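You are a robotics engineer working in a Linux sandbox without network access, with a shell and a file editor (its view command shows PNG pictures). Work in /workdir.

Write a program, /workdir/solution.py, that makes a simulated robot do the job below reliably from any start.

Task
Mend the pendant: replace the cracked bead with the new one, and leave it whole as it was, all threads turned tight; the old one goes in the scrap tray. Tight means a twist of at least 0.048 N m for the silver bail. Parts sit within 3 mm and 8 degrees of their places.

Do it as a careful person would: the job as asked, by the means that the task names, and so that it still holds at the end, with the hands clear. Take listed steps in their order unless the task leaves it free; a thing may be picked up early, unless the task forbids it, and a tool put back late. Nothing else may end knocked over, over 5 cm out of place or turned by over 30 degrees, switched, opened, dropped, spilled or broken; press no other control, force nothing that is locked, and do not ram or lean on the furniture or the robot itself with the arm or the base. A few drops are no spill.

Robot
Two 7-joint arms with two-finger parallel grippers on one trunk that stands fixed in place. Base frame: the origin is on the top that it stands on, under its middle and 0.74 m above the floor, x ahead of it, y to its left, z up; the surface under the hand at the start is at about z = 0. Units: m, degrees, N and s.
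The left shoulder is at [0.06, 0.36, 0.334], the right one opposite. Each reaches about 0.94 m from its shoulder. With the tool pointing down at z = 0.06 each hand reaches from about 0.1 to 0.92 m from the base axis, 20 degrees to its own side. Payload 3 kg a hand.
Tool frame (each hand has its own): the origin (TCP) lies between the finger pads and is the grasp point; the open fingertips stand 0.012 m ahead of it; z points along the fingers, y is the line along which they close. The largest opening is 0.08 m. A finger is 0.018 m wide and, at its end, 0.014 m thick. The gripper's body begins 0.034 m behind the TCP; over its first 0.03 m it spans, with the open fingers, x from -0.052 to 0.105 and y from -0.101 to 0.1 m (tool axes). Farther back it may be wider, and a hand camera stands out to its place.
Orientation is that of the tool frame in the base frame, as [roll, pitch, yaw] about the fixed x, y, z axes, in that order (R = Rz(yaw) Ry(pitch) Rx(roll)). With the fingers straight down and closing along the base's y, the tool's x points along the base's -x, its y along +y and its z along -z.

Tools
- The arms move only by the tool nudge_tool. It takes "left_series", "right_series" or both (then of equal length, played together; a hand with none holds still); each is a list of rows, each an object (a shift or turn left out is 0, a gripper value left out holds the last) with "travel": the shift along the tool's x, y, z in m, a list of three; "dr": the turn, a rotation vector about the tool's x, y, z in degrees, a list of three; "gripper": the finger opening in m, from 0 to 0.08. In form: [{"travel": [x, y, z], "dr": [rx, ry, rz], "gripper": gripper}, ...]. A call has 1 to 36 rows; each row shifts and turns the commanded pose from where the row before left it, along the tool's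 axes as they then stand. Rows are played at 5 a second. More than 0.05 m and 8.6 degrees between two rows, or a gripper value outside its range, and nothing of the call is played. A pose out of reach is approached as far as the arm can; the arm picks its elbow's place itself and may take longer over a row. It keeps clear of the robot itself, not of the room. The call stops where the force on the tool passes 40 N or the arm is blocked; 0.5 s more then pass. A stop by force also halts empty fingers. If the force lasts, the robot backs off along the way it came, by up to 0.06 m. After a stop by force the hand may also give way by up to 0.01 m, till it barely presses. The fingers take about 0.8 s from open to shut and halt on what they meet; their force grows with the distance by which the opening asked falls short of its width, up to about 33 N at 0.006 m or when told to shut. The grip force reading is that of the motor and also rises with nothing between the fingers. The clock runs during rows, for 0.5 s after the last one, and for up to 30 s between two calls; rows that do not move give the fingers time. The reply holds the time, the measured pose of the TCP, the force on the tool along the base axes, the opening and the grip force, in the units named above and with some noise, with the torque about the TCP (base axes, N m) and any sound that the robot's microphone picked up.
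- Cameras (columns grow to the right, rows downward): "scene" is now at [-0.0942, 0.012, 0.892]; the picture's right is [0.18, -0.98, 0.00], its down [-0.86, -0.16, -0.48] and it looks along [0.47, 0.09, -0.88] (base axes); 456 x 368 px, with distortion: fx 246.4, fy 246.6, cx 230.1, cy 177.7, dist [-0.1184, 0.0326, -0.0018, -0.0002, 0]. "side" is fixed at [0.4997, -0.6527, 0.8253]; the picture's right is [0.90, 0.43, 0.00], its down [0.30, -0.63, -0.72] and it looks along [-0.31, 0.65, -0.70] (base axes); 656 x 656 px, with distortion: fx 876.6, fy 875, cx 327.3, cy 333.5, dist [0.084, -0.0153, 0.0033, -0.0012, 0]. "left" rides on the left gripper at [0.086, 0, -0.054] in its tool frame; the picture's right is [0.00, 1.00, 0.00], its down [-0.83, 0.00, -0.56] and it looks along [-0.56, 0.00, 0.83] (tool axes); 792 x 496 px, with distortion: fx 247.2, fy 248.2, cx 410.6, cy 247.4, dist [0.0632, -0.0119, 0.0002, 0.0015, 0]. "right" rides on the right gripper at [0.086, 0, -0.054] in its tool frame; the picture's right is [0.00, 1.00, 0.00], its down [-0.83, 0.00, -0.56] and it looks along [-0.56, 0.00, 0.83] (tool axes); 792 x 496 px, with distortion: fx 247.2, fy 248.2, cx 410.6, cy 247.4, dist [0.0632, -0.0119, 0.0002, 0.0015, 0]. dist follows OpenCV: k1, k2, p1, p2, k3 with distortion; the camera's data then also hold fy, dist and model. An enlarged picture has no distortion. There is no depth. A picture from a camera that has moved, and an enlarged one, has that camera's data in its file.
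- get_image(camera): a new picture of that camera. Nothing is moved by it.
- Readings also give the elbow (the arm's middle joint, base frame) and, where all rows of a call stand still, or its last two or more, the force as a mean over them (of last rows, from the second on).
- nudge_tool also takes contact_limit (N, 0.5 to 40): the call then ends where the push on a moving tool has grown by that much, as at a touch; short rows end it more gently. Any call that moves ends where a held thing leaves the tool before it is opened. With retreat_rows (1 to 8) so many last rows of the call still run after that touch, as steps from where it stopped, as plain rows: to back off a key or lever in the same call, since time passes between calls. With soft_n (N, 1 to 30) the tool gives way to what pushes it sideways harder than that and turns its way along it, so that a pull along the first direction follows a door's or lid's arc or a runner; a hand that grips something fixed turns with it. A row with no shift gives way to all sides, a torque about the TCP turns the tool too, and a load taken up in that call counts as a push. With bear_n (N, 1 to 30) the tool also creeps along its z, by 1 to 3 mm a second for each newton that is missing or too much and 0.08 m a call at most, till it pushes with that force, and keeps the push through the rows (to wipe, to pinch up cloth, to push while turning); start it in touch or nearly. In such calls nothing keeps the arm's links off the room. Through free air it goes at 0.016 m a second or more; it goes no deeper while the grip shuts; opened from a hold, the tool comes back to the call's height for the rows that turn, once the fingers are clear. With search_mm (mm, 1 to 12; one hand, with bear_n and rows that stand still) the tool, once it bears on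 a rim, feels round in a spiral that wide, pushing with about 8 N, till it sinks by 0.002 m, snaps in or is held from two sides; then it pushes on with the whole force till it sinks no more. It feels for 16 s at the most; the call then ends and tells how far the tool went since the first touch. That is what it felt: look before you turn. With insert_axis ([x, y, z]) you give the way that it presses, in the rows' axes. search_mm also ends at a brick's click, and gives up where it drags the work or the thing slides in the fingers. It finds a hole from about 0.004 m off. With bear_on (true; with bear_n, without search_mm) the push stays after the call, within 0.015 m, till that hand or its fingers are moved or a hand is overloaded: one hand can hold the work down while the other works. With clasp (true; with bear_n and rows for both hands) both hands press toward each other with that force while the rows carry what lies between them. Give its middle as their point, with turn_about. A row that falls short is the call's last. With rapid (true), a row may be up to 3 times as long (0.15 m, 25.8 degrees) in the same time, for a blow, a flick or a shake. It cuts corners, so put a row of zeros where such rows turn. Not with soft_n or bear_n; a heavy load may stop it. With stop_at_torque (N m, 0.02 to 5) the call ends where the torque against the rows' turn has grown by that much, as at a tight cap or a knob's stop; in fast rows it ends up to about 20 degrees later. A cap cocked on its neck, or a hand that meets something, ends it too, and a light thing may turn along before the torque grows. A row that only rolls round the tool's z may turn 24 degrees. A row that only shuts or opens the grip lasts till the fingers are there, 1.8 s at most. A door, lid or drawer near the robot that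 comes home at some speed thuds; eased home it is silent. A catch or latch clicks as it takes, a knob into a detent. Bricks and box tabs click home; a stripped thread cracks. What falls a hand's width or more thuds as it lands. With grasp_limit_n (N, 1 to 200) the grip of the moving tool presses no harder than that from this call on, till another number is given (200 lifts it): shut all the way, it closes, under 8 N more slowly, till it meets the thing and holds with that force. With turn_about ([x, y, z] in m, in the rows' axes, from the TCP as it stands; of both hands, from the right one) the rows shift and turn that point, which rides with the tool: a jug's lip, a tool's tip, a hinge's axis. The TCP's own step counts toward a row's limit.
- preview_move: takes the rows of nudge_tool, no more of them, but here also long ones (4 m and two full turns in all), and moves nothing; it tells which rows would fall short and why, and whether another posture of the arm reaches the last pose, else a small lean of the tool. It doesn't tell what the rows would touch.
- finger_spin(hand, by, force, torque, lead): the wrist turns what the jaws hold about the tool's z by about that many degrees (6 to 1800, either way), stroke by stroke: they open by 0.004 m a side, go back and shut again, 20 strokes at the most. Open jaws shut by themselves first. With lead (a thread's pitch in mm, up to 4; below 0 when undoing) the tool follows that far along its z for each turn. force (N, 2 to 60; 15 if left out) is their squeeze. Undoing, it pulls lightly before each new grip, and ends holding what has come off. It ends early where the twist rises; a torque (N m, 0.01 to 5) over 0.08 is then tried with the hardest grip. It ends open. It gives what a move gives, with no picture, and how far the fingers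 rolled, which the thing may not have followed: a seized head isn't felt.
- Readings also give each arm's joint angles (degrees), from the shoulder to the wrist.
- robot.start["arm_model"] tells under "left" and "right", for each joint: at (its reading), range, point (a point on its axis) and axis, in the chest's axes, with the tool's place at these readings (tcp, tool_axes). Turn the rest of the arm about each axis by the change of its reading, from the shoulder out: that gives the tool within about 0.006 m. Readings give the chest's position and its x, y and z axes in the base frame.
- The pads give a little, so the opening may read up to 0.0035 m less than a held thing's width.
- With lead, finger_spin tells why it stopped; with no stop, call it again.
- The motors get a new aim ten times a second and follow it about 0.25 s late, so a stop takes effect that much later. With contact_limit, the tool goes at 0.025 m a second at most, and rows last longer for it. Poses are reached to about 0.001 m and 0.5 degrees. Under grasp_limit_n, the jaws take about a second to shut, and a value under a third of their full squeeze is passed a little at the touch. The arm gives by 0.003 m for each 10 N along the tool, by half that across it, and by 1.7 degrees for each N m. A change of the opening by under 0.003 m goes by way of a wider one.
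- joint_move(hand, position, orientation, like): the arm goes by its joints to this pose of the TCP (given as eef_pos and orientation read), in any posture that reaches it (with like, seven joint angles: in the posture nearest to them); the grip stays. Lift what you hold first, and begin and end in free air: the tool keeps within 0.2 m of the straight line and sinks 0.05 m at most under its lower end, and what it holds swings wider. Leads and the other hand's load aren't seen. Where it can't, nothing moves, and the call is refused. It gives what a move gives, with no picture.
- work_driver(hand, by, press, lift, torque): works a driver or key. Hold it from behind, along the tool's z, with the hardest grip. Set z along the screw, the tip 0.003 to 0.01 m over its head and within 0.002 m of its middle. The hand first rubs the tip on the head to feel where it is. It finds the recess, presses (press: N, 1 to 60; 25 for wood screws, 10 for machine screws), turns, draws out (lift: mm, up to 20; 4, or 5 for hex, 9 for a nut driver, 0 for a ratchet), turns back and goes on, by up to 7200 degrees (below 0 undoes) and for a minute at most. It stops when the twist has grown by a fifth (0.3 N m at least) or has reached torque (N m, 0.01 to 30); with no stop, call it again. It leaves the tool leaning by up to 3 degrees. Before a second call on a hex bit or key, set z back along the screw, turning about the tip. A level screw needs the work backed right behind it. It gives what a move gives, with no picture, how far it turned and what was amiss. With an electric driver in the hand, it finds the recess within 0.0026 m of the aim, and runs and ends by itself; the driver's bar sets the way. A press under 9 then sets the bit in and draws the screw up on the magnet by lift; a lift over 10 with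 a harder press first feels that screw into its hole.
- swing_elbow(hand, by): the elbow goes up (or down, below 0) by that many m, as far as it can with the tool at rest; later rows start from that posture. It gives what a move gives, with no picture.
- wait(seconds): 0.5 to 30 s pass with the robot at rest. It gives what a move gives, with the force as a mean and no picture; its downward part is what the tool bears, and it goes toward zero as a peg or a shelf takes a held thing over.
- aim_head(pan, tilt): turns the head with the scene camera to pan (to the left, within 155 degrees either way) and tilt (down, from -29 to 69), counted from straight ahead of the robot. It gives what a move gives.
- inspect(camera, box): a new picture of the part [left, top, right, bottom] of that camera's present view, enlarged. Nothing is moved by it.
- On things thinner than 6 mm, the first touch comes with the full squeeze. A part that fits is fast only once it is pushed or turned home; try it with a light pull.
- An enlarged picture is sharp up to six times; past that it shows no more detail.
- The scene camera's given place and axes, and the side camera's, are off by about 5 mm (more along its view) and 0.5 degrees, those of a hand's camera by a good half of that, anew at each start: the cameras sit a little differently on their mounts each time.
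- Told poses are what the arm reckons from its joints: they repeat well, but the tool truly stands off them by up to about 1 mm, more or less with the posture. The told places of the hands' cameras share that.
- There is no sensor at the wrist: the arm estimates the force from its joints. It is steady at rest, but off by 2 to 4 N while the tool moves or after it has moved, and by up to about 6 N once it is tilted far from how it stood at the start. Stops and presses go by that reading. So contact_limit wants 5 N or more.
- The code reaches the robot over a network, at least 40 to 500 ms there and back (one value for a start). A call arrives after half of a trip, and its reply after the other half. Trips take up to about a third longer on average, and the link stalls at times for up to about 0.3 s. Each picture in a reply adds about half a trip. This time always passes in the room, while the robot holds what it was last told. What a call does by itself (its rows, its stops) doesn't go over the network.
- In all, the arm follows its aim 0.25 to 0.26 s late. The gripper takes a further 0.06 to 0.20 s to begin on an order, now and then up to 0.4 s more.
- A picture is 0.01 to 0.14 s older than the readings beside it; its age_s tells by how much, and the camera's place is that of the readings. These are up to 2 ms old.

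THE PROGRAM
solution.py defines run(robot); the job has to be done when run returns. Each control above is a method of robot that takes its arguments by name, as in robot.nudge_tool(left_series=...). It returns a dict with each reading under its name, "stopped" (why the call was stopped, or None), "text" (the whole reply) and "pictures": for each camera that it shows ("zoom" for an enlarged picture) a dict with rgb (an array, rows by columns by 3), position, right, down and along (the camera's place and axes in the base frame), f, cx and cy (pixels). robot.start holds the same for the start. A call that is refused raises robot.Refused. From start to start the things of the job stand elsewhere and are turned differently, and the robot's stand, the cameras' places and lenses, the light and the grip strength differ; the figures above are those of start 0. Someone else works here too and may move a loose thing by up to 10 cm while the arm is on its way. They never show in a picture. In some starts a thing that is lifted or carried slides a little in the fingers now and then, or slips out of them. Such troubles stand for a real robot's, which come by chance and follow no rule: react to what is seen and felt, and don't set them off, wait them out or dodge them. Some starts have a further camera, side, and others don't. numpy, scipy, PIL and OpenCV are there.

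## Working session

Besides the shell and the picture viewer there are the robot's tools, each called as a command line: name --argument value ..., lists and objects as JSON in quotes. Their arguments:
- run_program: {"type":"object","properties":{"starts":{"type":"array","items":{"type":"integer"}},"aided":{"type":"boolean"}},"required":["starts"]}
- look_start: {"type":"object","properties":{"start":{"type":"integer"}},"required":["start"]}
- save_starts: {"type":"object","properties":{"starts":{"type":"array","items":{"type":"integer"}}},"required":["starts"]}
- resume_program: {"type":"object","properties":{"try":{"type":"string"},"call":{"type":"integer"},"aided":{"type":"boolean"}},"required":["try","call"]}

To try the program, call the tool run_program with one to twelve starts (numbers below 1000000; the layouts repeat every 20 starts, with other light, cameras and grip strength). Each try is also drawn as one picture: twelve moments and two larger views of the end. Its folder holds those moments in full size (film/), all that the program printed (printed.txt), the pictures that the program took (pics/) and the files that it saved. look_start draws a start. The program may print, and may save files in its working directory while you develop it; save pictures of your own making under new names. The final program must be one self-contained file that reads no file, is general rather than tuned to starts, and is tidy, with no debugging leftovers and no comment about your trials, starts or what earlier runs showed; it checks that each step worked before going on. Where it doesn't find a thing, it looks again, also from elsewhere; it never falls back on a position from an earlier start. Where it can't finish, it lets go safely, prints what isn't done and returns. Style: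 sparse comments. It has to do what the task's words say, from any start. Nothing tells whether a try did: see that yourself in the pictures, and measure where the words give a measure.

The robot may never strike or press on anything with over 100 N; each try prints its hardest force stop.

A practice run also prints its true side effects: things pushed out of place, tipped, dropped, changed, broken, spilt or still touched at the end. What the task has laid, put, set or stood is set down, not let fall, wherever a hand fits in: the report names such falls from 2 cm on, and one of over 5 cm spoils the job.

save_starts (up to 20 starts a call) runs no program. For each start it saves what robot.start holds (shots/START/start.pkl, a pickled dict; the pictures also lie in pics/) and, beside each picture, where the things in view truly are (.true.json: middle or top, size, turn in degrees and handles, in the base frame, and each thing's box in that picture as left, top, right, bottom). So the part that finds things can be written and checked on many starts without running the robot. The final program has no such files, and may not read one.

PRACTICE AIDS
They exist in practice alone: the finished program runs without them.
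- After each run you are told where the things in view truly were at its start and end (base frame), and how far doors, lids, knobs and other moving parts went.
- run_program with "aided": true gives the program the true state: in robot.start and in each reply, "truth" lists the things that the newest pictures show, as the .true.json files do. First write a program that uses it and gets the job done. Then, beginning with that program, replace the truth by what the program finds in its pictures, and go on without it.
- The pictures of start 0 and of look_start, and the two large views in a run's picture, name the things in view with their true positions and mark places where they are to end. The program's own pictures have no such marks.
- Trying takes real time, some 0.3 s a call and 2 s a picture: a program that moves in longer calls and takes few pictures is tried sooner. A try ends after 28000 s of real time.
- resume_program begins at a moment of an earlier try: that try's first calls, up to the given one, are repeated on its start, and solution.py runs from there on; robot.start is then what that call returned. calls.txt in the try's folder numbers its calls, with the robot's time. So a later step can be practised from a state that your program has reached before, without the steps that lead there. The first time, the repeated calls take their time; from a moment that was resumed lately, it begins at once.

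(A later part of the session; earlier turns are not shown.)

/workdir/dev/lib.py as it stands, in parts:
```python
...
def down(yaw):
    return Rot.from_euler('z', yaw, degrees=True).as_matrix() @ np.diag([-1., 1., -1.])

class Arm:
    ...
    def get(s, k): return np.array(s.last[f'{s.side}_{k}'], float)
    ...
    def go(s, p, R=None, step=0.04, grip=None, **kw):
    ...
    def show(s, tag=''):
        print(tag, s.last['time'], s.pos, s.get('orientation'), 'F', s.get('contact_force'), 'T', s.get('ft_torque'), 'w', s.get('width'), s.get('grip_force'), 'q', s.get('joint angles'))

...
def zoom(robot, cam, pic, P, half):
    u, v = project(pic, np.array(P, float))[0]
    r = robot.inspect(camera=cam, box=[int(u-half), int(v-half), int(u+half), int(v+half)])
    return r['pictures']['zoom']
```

```bash
cd /workdir; cat runs/003_start0/calls.txt | tr '\n' ';'; head -12 runs/003_start0/printed.txt; ls runs/003_start0/pics/*.png; cat > dev/mont.py <<'EOF'
import cv2,numpy as np,sys,glob,os
# mont.py out cols width files...
out,cols,w=sys.argv[1],int(sys.argv[2]),int(sys.argv[3])
ims=[]
for f in sys.argv[4:]:
    im=cv2.imread(f)
    if im.shape[1]==792 and im.shape[0] in (496,498,497,495,494): im=im[::-1,::-1].copy()
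    h=int(w*0.63) if not os.environ.get('SQ') else w
    s=min(w/im.shape[1],h/im.shape[0]); im=cv2.resize(im,None,fx=s,fy=s,interpolation=cv2.INTER_AREA)
    c=np.zeros((h,w,3),np.uint8); c[:im.shape[0],:im.shape[1]]=im[:h,:w]
    cv2.putText(c,os.path.basename(f)[:-4] if not os.environ.get('FULL') else f.replace('runs/','').replace('pics/','')[:-4],(4,16),0,0.5,(0,255,255),1); ims.append(c)
while len(ims)%cols: ims.append(np.zeros_like(ims[0]))
cv2.imwrite(out,np.vstack([np.hstack(ims[i:i+cols]) for i in range(0,len(ims),cols)]))
EOF
SQ=1 python3 dev/mont.py dev/a.png 3 656 runs/003_start0/pics/*zoom.png
```

```text
1 2.0 s nudge_tool;2 3.8 s nudge_tool;3 6.3 s nudge_tool;4 8.3 s nudge_tool;5 8.3 s get_image;6 8.5 s inspect;7 8.6 s get_image;8 8.7 s inspect;9 10.8 s nudge_tool;10 10.8 s inspect;11 14.7 s nudge_tool;12 14.8 s get_image;13 14.9 s inspect;14 16.3 s nudge_tool;15 17.7 s nudge_tool;16 17.8 s get_image;17 17.9 s inspect;18 42.5 s finger_spin;19 42.5 s inspect;20 42.7 s get_image;21 116.1 s finger_spin;22 116.1 s inspect;23 116.3 s get_image;[[-0.27909845  0.90111999  0.33179333]
 [ 0.58007086  0.43356978 -0.68959049]
 [-0.76525934  0.         -0.6437221 ]]
 6.3 [ 0.3303 -0.2999  0.3608] [180.   49.9 115.6] F [-1.5  1.6  0.5] T [-0.14  0.03  0.02] w 0.0158 0.1 q [-12.7 -74.9  51.4 166.    1.1  65.2  76.4]
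 10.8 [ 0.3305 -0.3002  0.3598] [137.8  29.5  53.8] F [-1.7  0.8  0.1] T [-0.08 -0.06 -0.03] w 0.0602 0.0 q [-20.8 -85.9  59.1 165.5  15.4  67.3 114. ]
 14.7 [ 0.2487 -0.0998  0.3008] [ 179.8    0.3 -179.7] F [-0.3  0.3 -0.1] T [ 0.06 -0.13  0.01] w 0.0 24.7 q [ 23.5 -45.7  29.7 159.4  23.2  63.9  34.4]
 16.3 [ 0.2098 -0.0205  0.1898] [-179.5   -0.3  180. ] F [-0.7 -0.1  0. ] T [ 0.07 -0.2   0.05] w 0.03 0.0 q [ 20.6 -22.9  49.8 158.8  27.5  40.4  46.3]
 17.7 [ 0.2099 -0.0199  0.1443] [ 1.798e+02  1.000e-01 -1.800e+02] F [-0.1  0.7  0.6] T [ 0.07 -0.05  0.08] w 0.03 0.0 q [ 15.3 -12.8  55.8 160.7  22.8  28.2  50.1]
time: 42.5
left_eef_pos: [0.5949, 0.2461, 0.3569]
left_orientation: [-180.0, 0.0, 180.0]
left_contact_force: [0.1, -1.3, -0.6]
runs/003_start0/pics/000_left.png
runs/003_start0/pics/000_right.png
runs/003_start0/pics/000_scene.png
runs/003_start0/pics/000_side.png
runs/003_start0/pics/006_side.png
runs/003_start0/pics/007_zoom.png
runs/003_start0/pics/008_right.png
runs/003_start0/pics/009_zoom.png
runs/003_start0/pics/011_zoom.png
runs/003_start0/pics/014_right.png
runs/003_start0/pics/015_zoom.png
runs/003_start0/pics/018_right.png
runs/003_start0/pics/019_zoom.png
runs/003_start0/pics/022_zoom.png
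runs/003_start0/pics/023_right.png
runs/003_start0/pics/026_zoom.png
runs/003_start0/pics/027_right.png
```

View /workdir/dev/a.png

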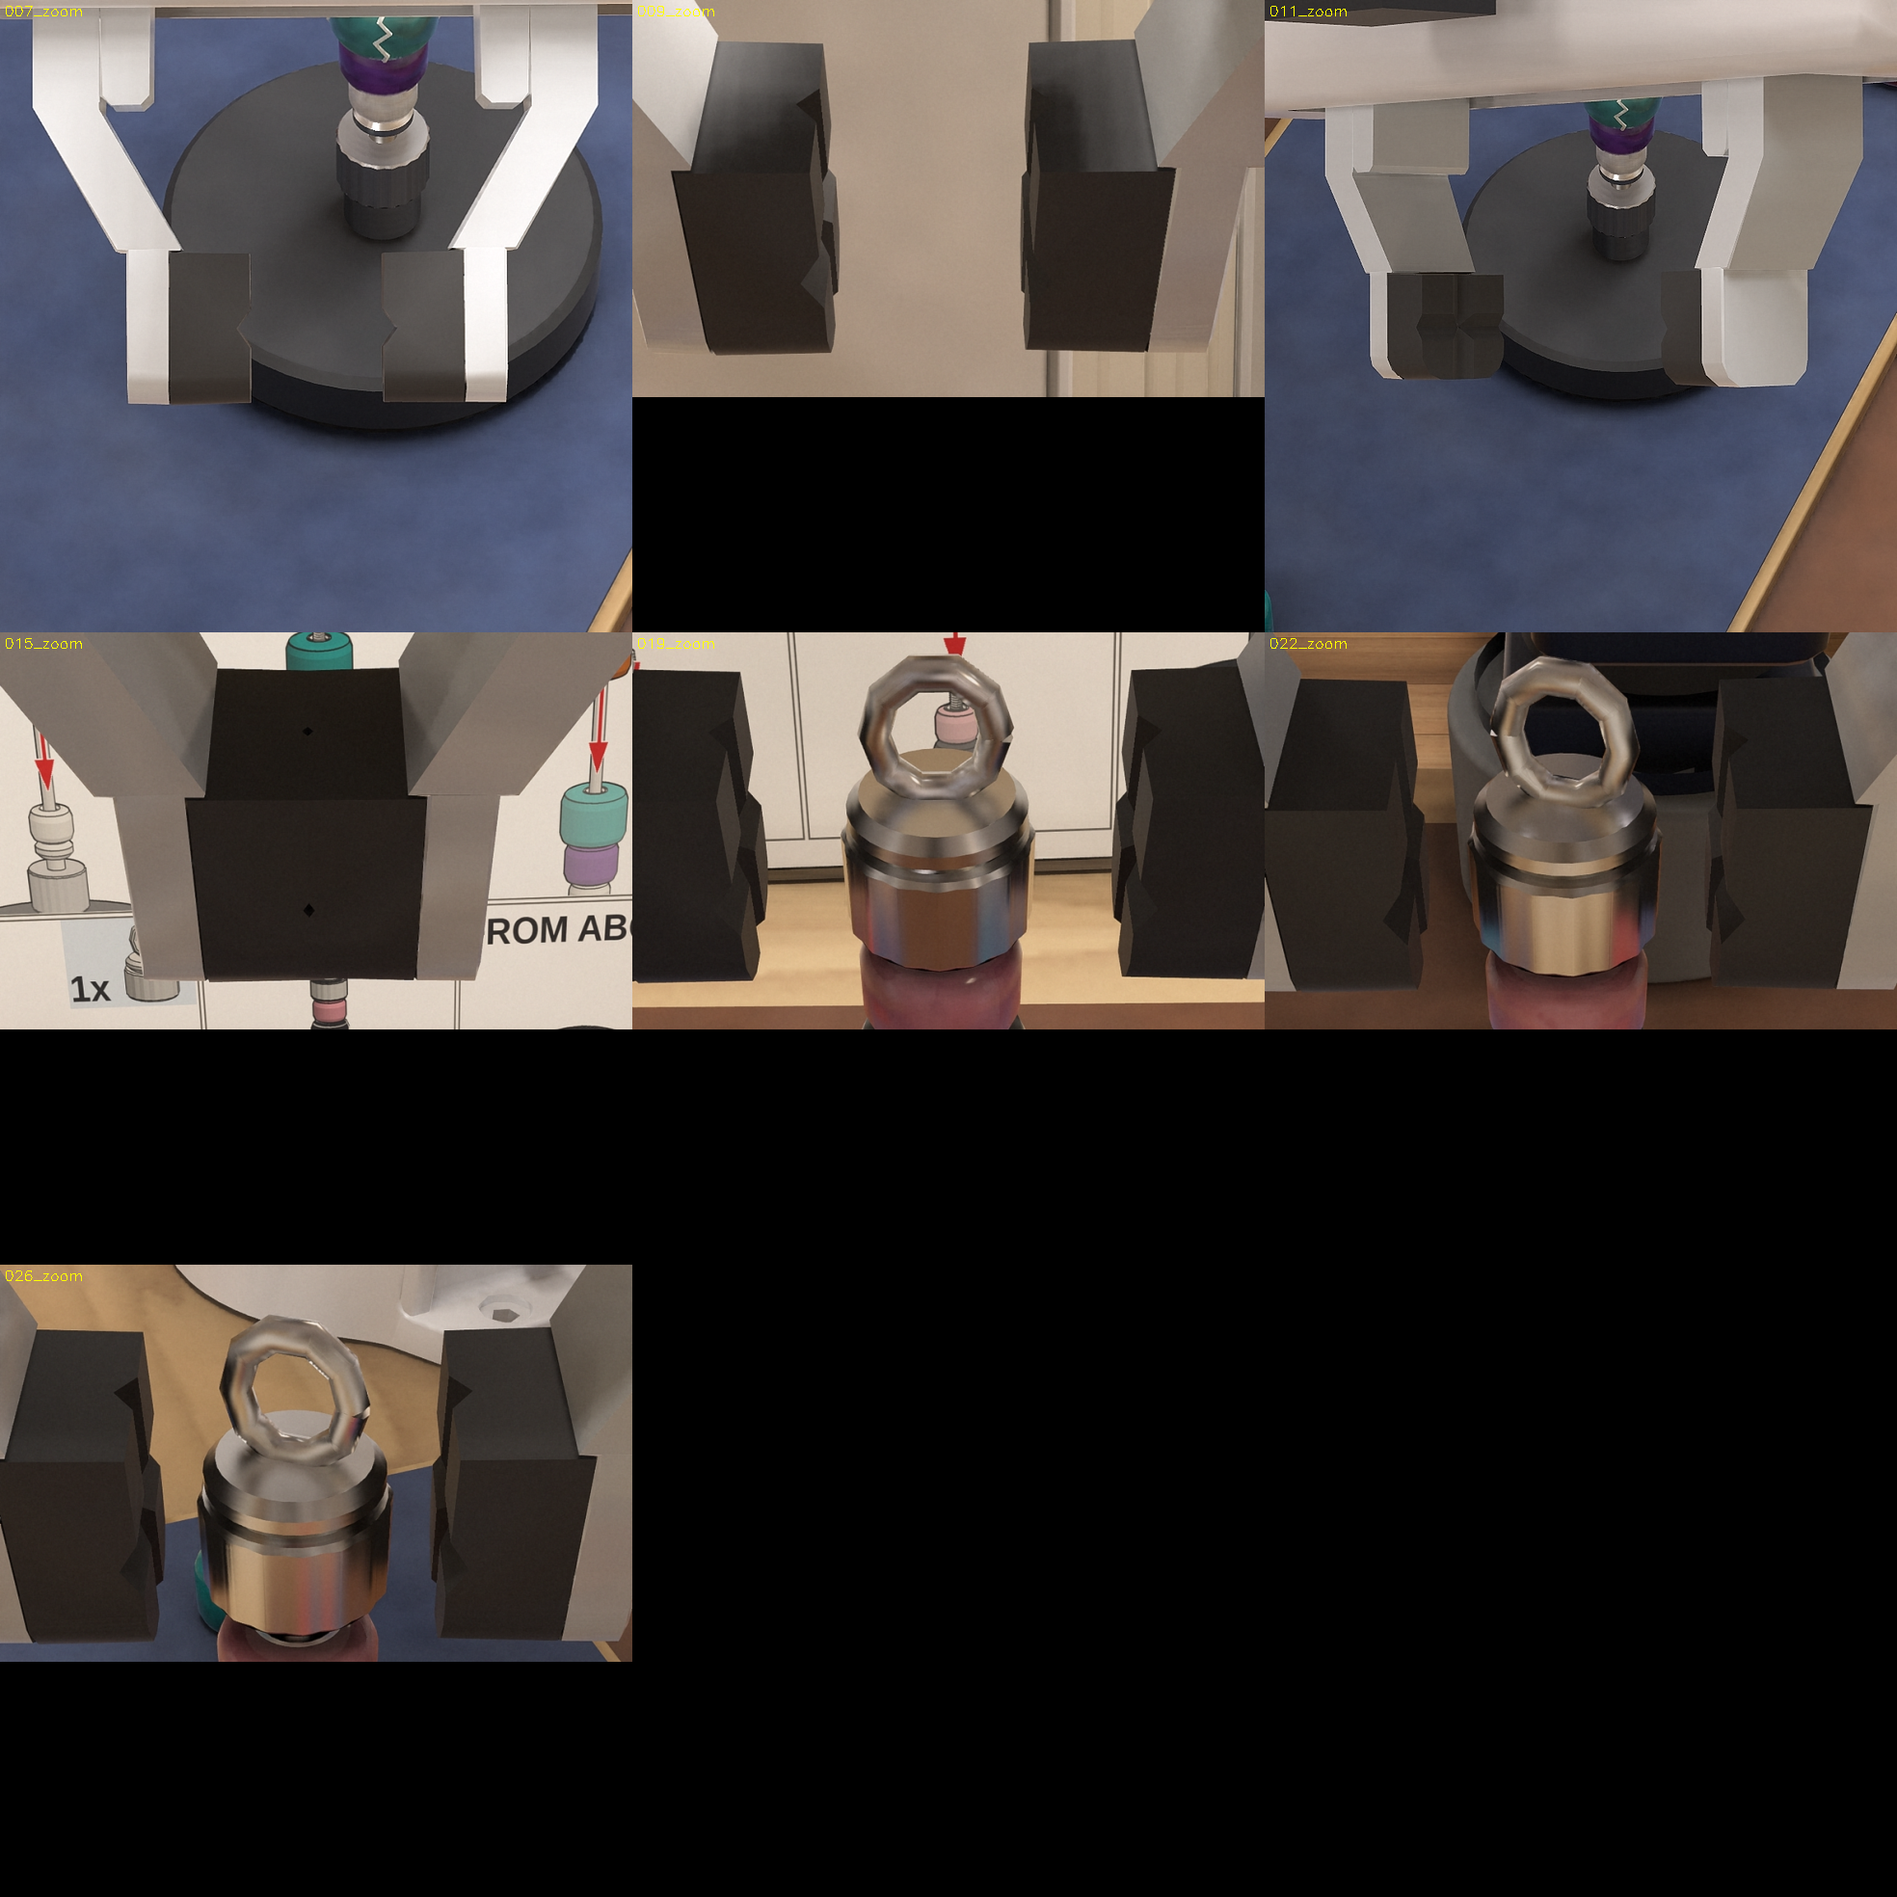

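```bash
cd /workdir; cat >> dev/lib.py <<'EOF'

def brief(r, side='right'):
    return '; '.join(l for l in r['text'].split('\n') if not l.startswith(('left' if side=='right' else 'right', 'chest', 'head', side+'_elbow')))

def tr(robot, cam, *names):
    r = robot.get_image(camera=cam)
    for t in r.get('truth', []):
        if any(n in t['name'] for n in names): print('   TRUTH', t['name'], t.get('centre'), t.get('yaw'), t.get('tilt'), t.get('foot_top_z'))
    return r['pictures'][cam]
EOF
cat dev/lib.py > solution.py; cat >> solution.py <<'EOF'

def run(robot):
    a = Arm(robot, 'right')
    a.last = robot.wait(seconds=0.5)
    for i in range(4):
        r = a.last = robot.finger_spin(hand='right', by=-1800, force=15, lead=-0.8); print(brief(r))
        p = tr(robot, 'right', 'bail')
        zoom(robot, 'right', p, a.pos, 42)
        if a.get('width') < 0.018: break
    a.go(a.pos+[0,0,0.012]); a.show()
    p = tr(robot, 'right', 'bail')
    zoom(robot, 'right', p, a.pos-[0,0,0.01], 42)
    a.go([0.21,-0.02,0.17], down(0)); a.show()
    p = tr(robot, 'right', 'bail')
    zoom(robot, 'right', p, [0.21,-0.02,0.145], 50)
    s = tr(robot, 'side', 'bail')
    zoom(robot, 'side', s, [0.21,-0.02,0.145], 50)
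EOF
```

```text
(no output)
```

resume_program --try "003_start0" --call 21 --aided true

```text
start 0: the program ran to its end; ended at 140 s after 12 calls; force stops 0; side effects: pendant bail is still touched; picture: runs/004_start0/film.png
truly, at the start (base frame, m): white bead middle [0.21, -0.02, 0.065], turned -90.0 degrees; purple bead middle [0.21, -0.02, 0.076], turned -90.0 degrees; new bead middle [0.169, -0.175, 0.016], turned 171.0 degrees; amber bead middle [0.21, -0.02, 0.105], turned -90.0 degrees; black bead middle [0.21, -0.02, 0.117], turned -90.0 degrees; pink bead middle [0.21, -0.02, 0.128], turned -90.0 degrees; silver bail middle [0.21, -0.02, 0.145], turned -90.0 degrees; cracked bead middle [0.21, -0.02, 0.091], turned -90.0 degrees; scrap tray top [0.225, 0.12, 0.012], turned 90.0 degrees; pendant leaflet middle [0.507, -0.018, 0.133], turned -88.0 degrees
truly, at the end (base frame, m): white bead middle [0.21, -0.02, 0.065], turned -90.0 degrees; purple bead middle [0.21, -0.02, 0.076], turned -90.0 degrees; new bead middle [0.169, -0.175, 0.016], turned 171.0 degrees; amber bead middle [0.21, -0.02, 0.105], turned -90.0 degrees; black bead middle [0.21, -0.02, 0.117], turned -90.0 degrees; pink bead middle [0.21, -0.02, 0.128], turned -90.0 degrees; silver bail middle [0.209, -0.019, 0.169], turned 40.0 degrees; cracked bead middle [0.21, -0.02, 0.091], turned -90.0 degrees; scrap tray top [0.225, 0.12, 0.012], turned 90.0 degrees; pendant vice middle [0.21, -0.02, 0.074], turned -90.0 degrees; blue work board middle [0.19, -0.02, 0.004], turned -90.0 degrees; scrap tray middle [0.225, 0.12, 0.017], turned -90.0 degrees; pendant leaflet middle [0.507, -0.018, 0.133], turned -88.0 degrees
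time: 134.4; right_eef_pos: [0.21, -0.0206, 0.1516]; right_orientation: [-179.7, -0.8, 69.7]; right_contact_force: [-0.3, 2.6, -2.1]; right_ft_torque: [-0.14, 0.02, -0.08]; right_width: 0.0141; right_grip_force: 12.9; right_joint angles: [59.0, -9.6, 7.8, 161.8, 3.6, 27.0, -186.2]; fingers rolled: -180.0; strokes: 2; stopped: it has come off its thread and is still held
   TRUTH silver bail [0.21, -0.02, 0.153] -38.0 1 [0.142, 0.164]
 135.5 [ 0.2099 -0.0208  0.1639] [-179.7   -0.7   69.7] F [-0.3  1.2 -0.8] T [-0.01 -0.01 -0.03] w 0.0137 33.4 q [  59.1  -12.     7.6  161.7    3.9   29.5 -186.5]
   TRUTH silver bail [0.21, -0.021, 0.165] -38.0 1 [0.154, 0.177]
 139.0 [ 0.2086 -0.0192  0.1672] [1.799e+02 1.000e-01 1.481e+02] F [-1.6  0.1  0. ] T [-0.04 -0.17 -0.03] w 0.0137 32.9 q [ 146.9  -98.5  -82.6  153.3  -87.4  101.  -208.2]
   TRUTH silver bail [0.209, -0.019, 0.169] 40.0 1 [0.158, 0.18]
   TRUTH silver bail [0.209, -0.019, 0.169] 40.0 1 [0.158, 0.181]
```

```bash
cd /workdir; python3 dev/mont.py dev/a.png 2 792 runs/004_start0/pics/*zoom.png runs/004_start0/pics/*[1-9]_side.png
```

```text
(no output)
```

View /workdir/dev/a.png

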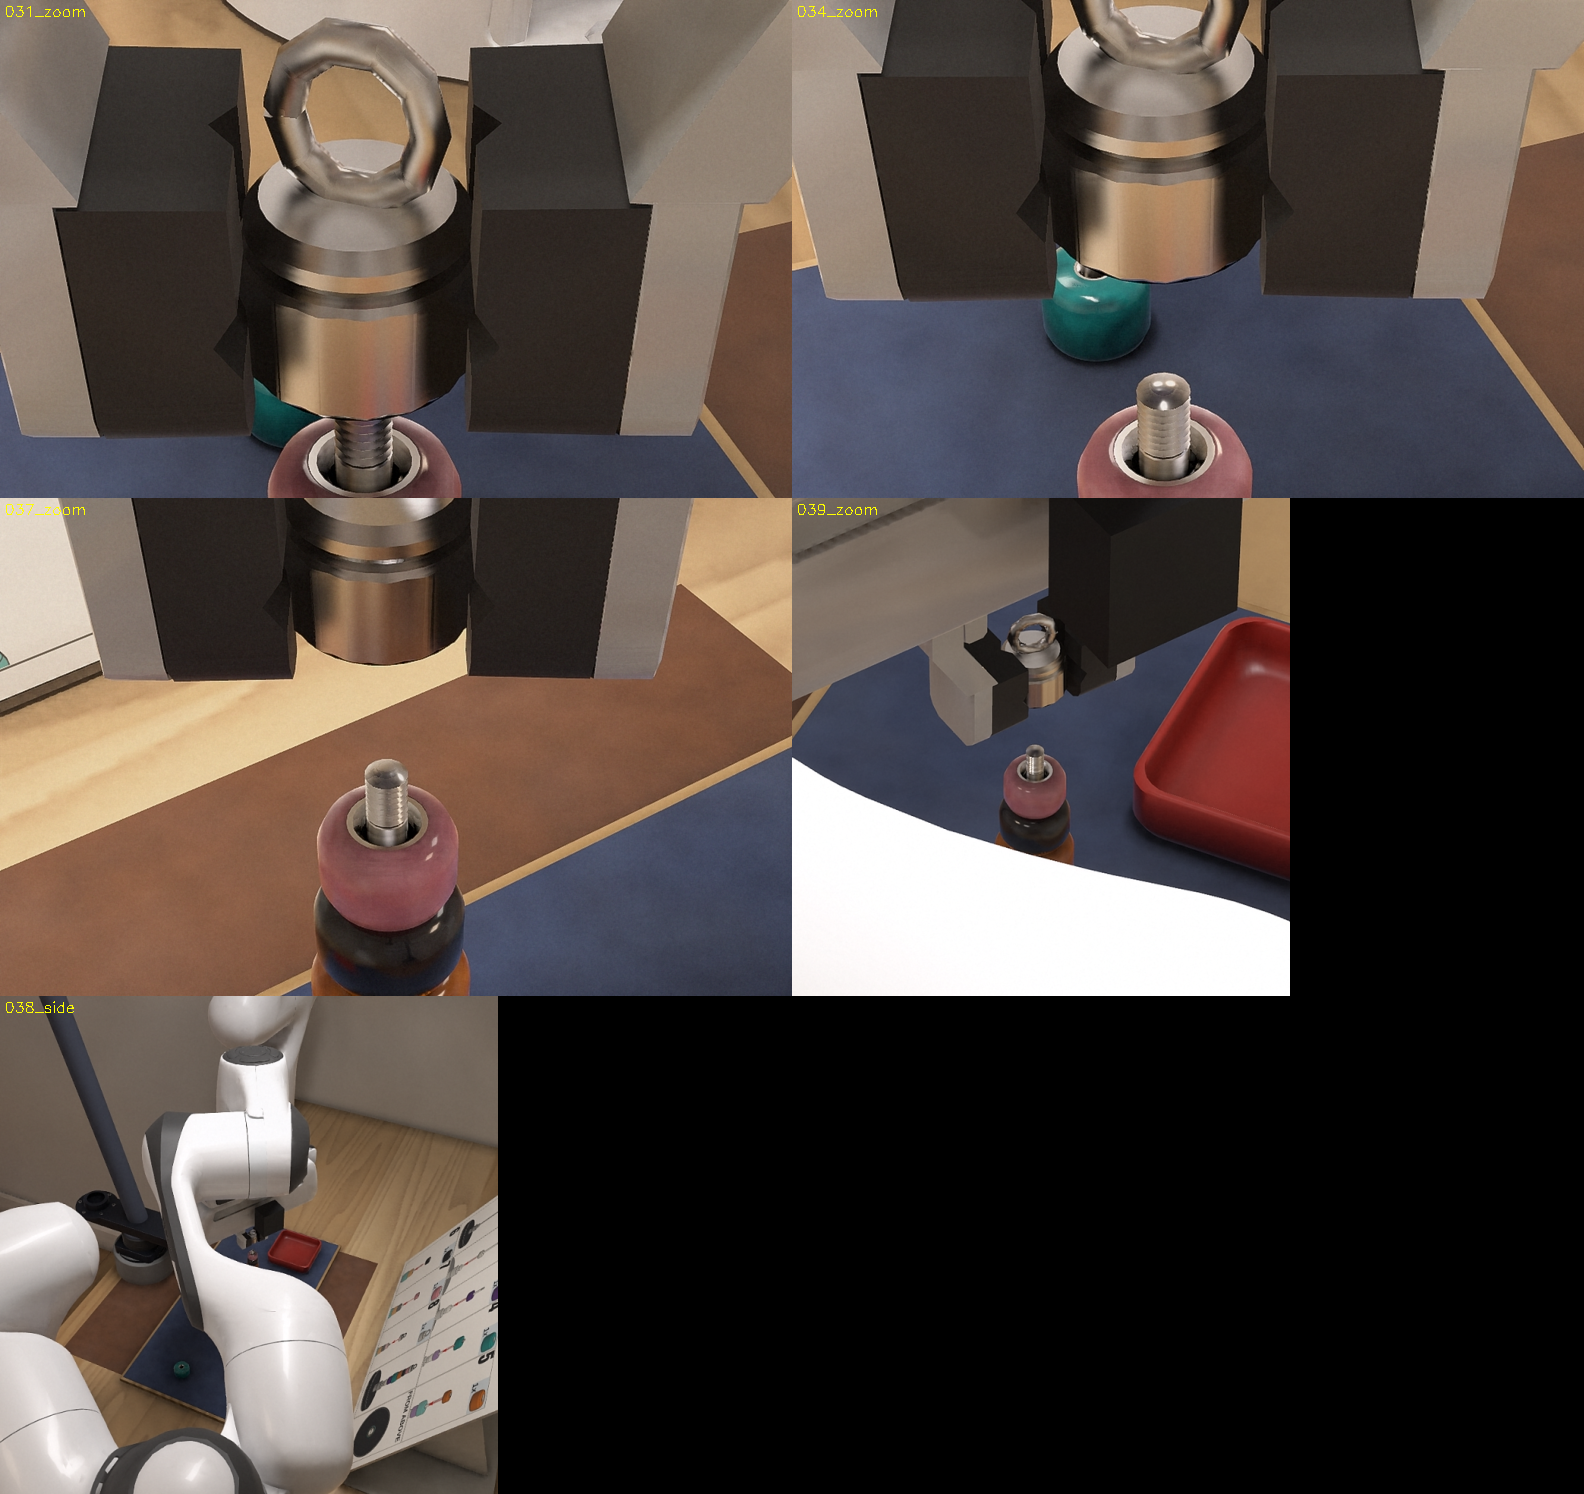

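```bash
cd /workdir; cat > dev/lib.py <<'EOF'
import numpy as np, cv2, pickle
from scipy.spatial.transform import Rotation as Rot
np.set_printoptions(precision=4, suppress=True, linewidth=200)

def attitude(yaw, tilt=0.0):
    """tilt > 0 raises the camera side"""
    return Rot.from_euler('ZY', [yaw, tilt], degrees=True).as_matrix() @ np.diag([-1., 1., -1.])

def brief(r, side='right'):
    return '; '.join(l.replace(side+'_','') for l in r['text'].split('\n') if not l.startswith(('left' if side=='right' else 'right', 'chest', 'head', side+'_elbow')))

def project(pic, P):
    d = np.atleast_2d(P) - pic['position']
    z = d @ pic['along']; x = d @ pic['right']/z; y = d @ pic['down']/z
    if pic.get('dist') is not None:
        k1,k2,p1,p2,k3 = pic['dist']; r2 = x*x+y*y
        g = 1+k1*r2+k2*r2**2+k3*r2**3
        x, y = x*g+2*p1*x*y+p2*(r2+2*x*x), y*g+p1*(r2+2*y*y)+2*p2*x*y
    return np.c_[pic['f']*x+pic['cx'], pic.get('fy', pic['f'])*y+pic['cy']]

DATA = []
class Arm:
    def __init__(s, robot, side):
        s.robot, s.side = robot, side
        s.last = robot.start if f'{side}_eef_pos' in robot.start else robot.wait(seconds=0.5)
        s.base = np.array([0.06, 0.36 if side=='left' else -0.36])
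        s.sg = 1 if side=='left' else -1
        s.pic = None
    def get(s, k): return np.array(s.last[f'{s.side}_{k}'], float)
    @property
    def pos(s): return s.get('eef_pos')
    @property
    def rot(s): return Rot.from_euler('xyz', s.get('orientation'), degrees=True).as_matrix()
    def angles(s):
        R = s.rot
        yaw = np.degrees(np.arctan2(-R[0,1], R[1,1]))
        tilt = np.degrees(np.arctan2(R[2,0], -R[2,2]))
        d = s.pos[:2]-s.base
        guess = np.degrees(np.arctan2(d[1], d[0])) + s.sg*s.get('joint angles')[6]
        return yaw+360*round((guess-yaw)/360), tilt
    def play(s, rows, **kw):
        for i in range(0, len(rows), 36):
            s.last = s.robot.nudge_tool(**{f'{s.side}_series': rows[i:i+36]}, **kw)
            if s.last['stopped']:
                print('STOPPED', brief(s.last, s.side)); break
        return s.last
    def go(s, p, yaw=None, tilt=None, step=0.035, grip=None, rest=1, **kw):
        p0, R0 = s.pos, s.rot
        y0, t0 = s.angles()
        yaw = y0 if yaw is None else yaw
        tilt = t0 if tilt is None else tilt
        p = np.array(p, float)
        n = max(1, int(np.ceil(max(np.linalg.norm(p-p0)/step, np.hypot(yaw-y0, tilt-t0)/7))))
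        rows = []
        Rp = R0
        for i in range(1, n+1):
            Ri = attitude(y0+(yaw-y0)*i/n, t0+(tilt-t0)*i/n)
            row = {'travel': (Rp.T @ (p-p0)/n).tolist(), 'dr': Rot.from_matrix(Rp.T @ Ri).as_rotvec(degrees=True).tolist()}
            if grip is not None: row['gripper'] = grip
            rows.append(row); Rp = Ri
        s.play(rows+[{}]*rest, **kw)
        s.err = s.pos-p
        return s.last
    def grip(s, w, **kw):
        return s.play([{'gripper': w}]+[{}]*2, **kw)
    def show(s, tag=''):
        print(tag, s.last['time'], s.pos, np.round(s.angles(),1), 'err', np.round(getattr(s,'err',np.zeros(3))*1000,1), 'F', s.get('contact_force'), 'w', s.get('width'), s.get('grip_force'), 'q', s.get('joint angles'))
    def look(s, tag, *names):
        r = s.robot.get_image(camera=s.side)
        s.pic = r['pictures'][s.side]
        s.truth = {t['name']: t for t in r.get('truth', [])}
        for n in names:
            t = s.truth.get(n)
            if t: print('   TRUTH', tag, n, t.get('centre'), t.get('yaw'), t.get('tilt'), t.get('foot_top_z'))
        DATA.append(dict(tag=tag, kind='wide', side=s.side, pic=s.pic, pos=s.pos, rot=s.rot, width=float(s.get('width')), truth=s.truth))
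        return s.pic
    def zoom(s, tag, P, half=41, *names):
        s.look(tag, *names)
        u, v = project(s.pic, np.array(P, float))[0]
        r = s.robot.inspect(camera=s.side, box=[int(u-half), int(v-half), int(u+half), int(v+half)])
        DATA.append(dict(tag=tag, kind='zoom', side=s.side, pic=r['pictures']['zoom'], pos=s.pos, rot=s.rot, width=float(s.get('width')), truth=s.truth))
        return r['pictures']['zoom']
def dump():
    pickle.dump(DATA, open('data.pkl', 'wb'))
EOF
cat dev/lib.py > solution.py; cat >> solution.py <<'EOF'

def run(robot):
    try: job(robot)
    finally: dump()

def job(robot):
    T = {t['name']: t for t in robot.start['truth']}
    a = Arm(robot, 'left'); b = Arm(robot, 'right')
    X = np.array(T['cracked bead']['centre'][:2])
    at = lambda z, xy=X: np.r_[xy, z]
    b.go([0.5,-0.33,0.4], 0, 0)
    a.go([0.45,0.2,0.4], 0, 0)
    a.go([0.24,-0.02,0.33], 0, 0, grip=0.05); a.show('survey')
    a.zoom('fingers', a.pos, 60)
    a.go(at(0.18), 0, 0, grip=0.03); a.show()
    a.zoom('stack', at(0.135), 41)
    a.go(at(0.146), 0, 0, step=0.01); a.show()
    a.go(at(0.146), 0, 0); a.show()
    a.zoom('at bail', at(0.14), 41)
    for i in range(4):
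        r = a.last = robot.finger_spin(hand='left', by=-1800, force=15, lead=-0.8); print(brief(r, 'left'))
        if a.get('width') < 0.018: break
    a.go(at(0.17), step=0.01); a.show()
    a.go(at(0.17), 0, 0); a.show()
    a.zoom('held bail', at(0.155), 48, 'silver bail')
    spots = {'silver bail': [0.26,-0.12], 'pink bead': [0.22,-0.12], 'black bead': [0.18,-0.12], 'amber bead': [0.14,-0.12]}
    foot = {'pink bead': 0.123, 'black bead': 0.112, 'amber bead': 0.099}
    def park(n):
        xy = spots[n]
        a.go(at(0.17, xy), -0, 0); a.go(at(0.03, xy), 0, 0); a.show()
        a.zoom('low '+n, a.pos-[0,0,0.005], 41, n)
        a.go(at(0.019, xy), step=0.003, contact_limit=5); a.show('down')
        a.grip(0.03); a.go(at(0.05, xy), step=0.01)
        a.zoom('parked '+n, at(0.014, xy), 41, n)
        a.go(at(0.17, xy))
    spots = {'silver bail': [0.26,-0.15], 'pink bead': [0.22,-0.14], 'black bead': [0.18,-0.14], 'amber bead': [0.14,-0.135]}
    park('silver bail')
    for n, z in foot.items():
        a.go(at(0.17), 0, 0, grip=0.03)
        a.zoom('top '+n, at(0.13), 41)
        a.go(at(z+0.013), 0, 0, step=0.01); a.show()
        a.grip(0.0, grasp_limit_n=15); a.show('grip '+n)
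        a.zoom('gripped '+n, a.pos-[0,0,0.005], 41, n)
        a.go(at(0.17), step=0.01); a.show()
        a.zoom('held '+n, at(0.155), 48, n)
        park(n)
    a.go(at(0.17), 0, 0, grip=0.04)
    a.zoom('top cracked', at(0.12), 50)
    R = attitude(0, 40)
    off = R @ np.array([-0.002, 0, 0.007])
    a.go(at(0.17)-off, 0, 40); a.show()
    a.zoom('tilted', at(0.12), 41)
    a.go(at(0.091)-off, 0, 40, step=0.005, contact_limit=6); a.show()
    a.grip(0.0, grasp_limit_n=15); a.show('grip cracked')
    a.zoom('gripped cracked', at(0.091), 41, 'cracked bead')
    side = robot.start['pictures']['side']
    u, v = project(side, at(0.12))[0]
    robot.inspect(camera='side', box=[int(u-110), int(v-110), int(u+110), int(v+110)])
    a.go(at(0.17)-off, step=0.01); a.show()
    a.zoom('held cracked', at(0.17), 41, 'cracked bead')
EOF
```

```text
(no output)
```

run_program --starts '[0]' --aided true

```text
start 0: the program ran to its end; ended at 215 s after 102 calls; force stops 0; side effects: pendant cracked is still touched; picture: runs/005_start0/film.png
truly, at the start (base frame, m): white bead middle [0.21, -0.02, 0.065], turned -90.0 degrees; purple bead middle [0.21, -0.02, 0.076], turned -90.0 degrees; new bead middle [0.169, -0.175, 0.016], turned 171.0 degrees; amber bead middle [0.21, -0.02, 0.105], turned -90.0 degrees; black bead middle [0.21, -0.02, 0.117], turned -90.0 degrees; pink bead middle [0.21, -0.02, 0.128], turned -90.0 degrees; silver bail middle [0.21, -0.02, 0.145], turned -90.0 degrees; cracked bead middle [0.21, -0.02, 0.091], turned -90.0 degrees; scrap tray top [0.225, 0.12, 0.012], turned 90.0 degrees; pendant leaflet middle [0.507, -0.018, 0.133], turned -88.0 degrees
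truly, at the end (base frame, m): white bead middle [0.21, -0.022, 0.065], turned -89.0 degrees; purple bead middle [0.21, -0.022, 0.077], turned -89.0 degrees; new bead middle [0.169, -0.179, 0.016], turned 171.0 degrees; amber bead middle [0.139, -0.134, 0.015], turned -88.0 degrees; black bead middle [0.18, -0.142, 0.014], turned -89.0 degrees; pink bead middle [0.22, -0.142, 0.013], turned -88.0 degrees; silver bail middle [0.261, -0.154, 0.019], turned -108.0 degrees; cracked bead middle [0.211, -0.018, 0.17], turned -89.0 degrees; scrap tray top [0.225, 0.116, 0.012], turned 90.0 degrees; pendant vice middle [0.21, -0.023, 0.074], turned -89.0 degrees; blue work board middle [0.19, -0.024, 0.004], turned -90.0 degrees; scrap tray middle [0.225, 0.116, 0.017], turned -90.0 degrees; pendant leaflet middle [0.507, -0.018, 0.133], turned -88.0 degrees; purple cloth middle [0.377, -0.474, 0.0], its own corners [[0.249, -0.343, 0.001], [0.244, -0.592, 0.001], [0.497, -0.599, 0.001], [0.501, -0.35, 0.002]], 100% lying open
eef_pos: [0.1796, -0.1401, 0.0204]; orientation: [179.8, -0.2, -179.8]; contact_force: [1.0, -1.1, 2.5]; ft_torque: [-0.17, 0.27, 0.09]; width: 0.0154; grip_force: 12.1; joint angles: [36.5, 37.6, 34.6, 128.6, -48.1, 27.7, 110.1]; left joints allow a turn about the tool's z of: [330.0, -70.0]; stopped in row 5 (left hand): the force on the tool changed by as much as was asked; the commanded pose now lies on the row's line, as far along as the tool got
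down 178.0 [ 0.1796 -0.1401  0.0204] [0.2 0.2] err [-0.4 -0.1  1.4] F [ 1.  -1.1  2.5] w 0.0154 12.1 q [ 36.5  37.6  34.6 128.6 -48.1  27.7 110.1]
   TRUTH parked black bead black bead [0.18, -0.142, 0.014] -89.0 0 [0.008, 0.019]
 186.7 [ 0.2103 -0.0201  0.112 ] [-0.1  0.1] err [ 0.3 -0.1  0. ] F [ 1.4 -1.1  0.1] w 0.0304 0.0 q [ -1.3   9.6  65.5 153.7 -22.   24.1  84. ]
grip amber bead 189.1 [ 0.2102 -0.0212  0.1125] [-0.2  0.1] err [ 0.3 -0.1  0. ] F [ 1.3 -4.7  0. ] w 0.0175 12.4 q [ -1.2   9.6  65.5 153.7 -21.9  24.1  84. ]
   TRUTH gripped amber bead amber bead [0.21, -0.021, 0.106] -89.0 1 [0.1, 0.113]
 191.4 [ 0.2097 -0.0189  0.1696] [-0.2  0. ] err [-0.3  1.1 -0.4] F [ 1.  -1.5 -1.5] w 0.0175 12.7 q [  3.2 -16.5  69.2 153.4  27.   35.8  49. ]
   TRUTH held amber bead amber bead [0.209, -0.019, 0.163] -89.0 1 [0.157, 0.17]
 194.8 [ 0.14   -0.134   0.0298] [-0.1  0.3] err [ 0.   1.  -0.2] F [-0.7 -1.3  0.7] w 0.0175 12.6 q [-56.2 -35.6 142.8 131.4  49.3  28.2  46.2]
   TRUTH low amber bead amber bead [0.14, -0.134, 0.024] -89.0 0 [0.017, 0.03]
down 196.8 [ 0.1393 -0.1349  0.02  ] [-0.1  0.2] err [-0.7  0.1  1. ] F [-0.3 -2.3  2.4] w 0.0175 12.9 q [-58.8 -36.2 145.8 131.1  49.5  26.1  46. ]
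   TRUTH parked amber bead amber bead [0.139, -0.135, 0.015] -88.0 0 [0.008, 0.021]
 205.5 [ 0.213  -0.0197  0.1762] [ 0.3 39.8] err [ 0.   0.3 -0.4] F [ 0.5 -2.1 -0.3] w 0.0405 0.0 q [-28.4  37.8  82.9 140.8  -4.4  56.8  63.9]
 209.8 [ 0.213  -0.0196  0.0978] [-0.2 39.8] err [0.  0.4 0.2] F [ 1.2 -1.8  0.8] w 0.0405 0.0 q [-15.8  42.7  66.8 140.4 -10.3  47.7  62.1]
grip cracked 212.1 [ 0.2126 -0.0208  0.0981] [-0.  39.7] err [0.  0.4 0.2] F [ 0.9 -4.9  0.2] w 0.0217 12.7 q [-15.5  42.7  66.8 140.3 -10.2  47.7  62.3]
   TRUTH gripped cracked cracked bead [0.21, -0.021, 0.092] -89.0 1 [0.084, 0.1]
 214.9 [ 0.2134 -0.0187  0.1763] [-0.1 39.8] err [ 0.4  1.3 -0.3] F [ 1.4 -2.1 -2.6] w 0.0217 12.8 q [-28.7  37.9  83.1 140.8  -4.6  56.9  63.6]
   TRUTH held cracked cracked bead [0.211, -0.018, 0.17] -89.0 1 [0.162, 0.178]
```

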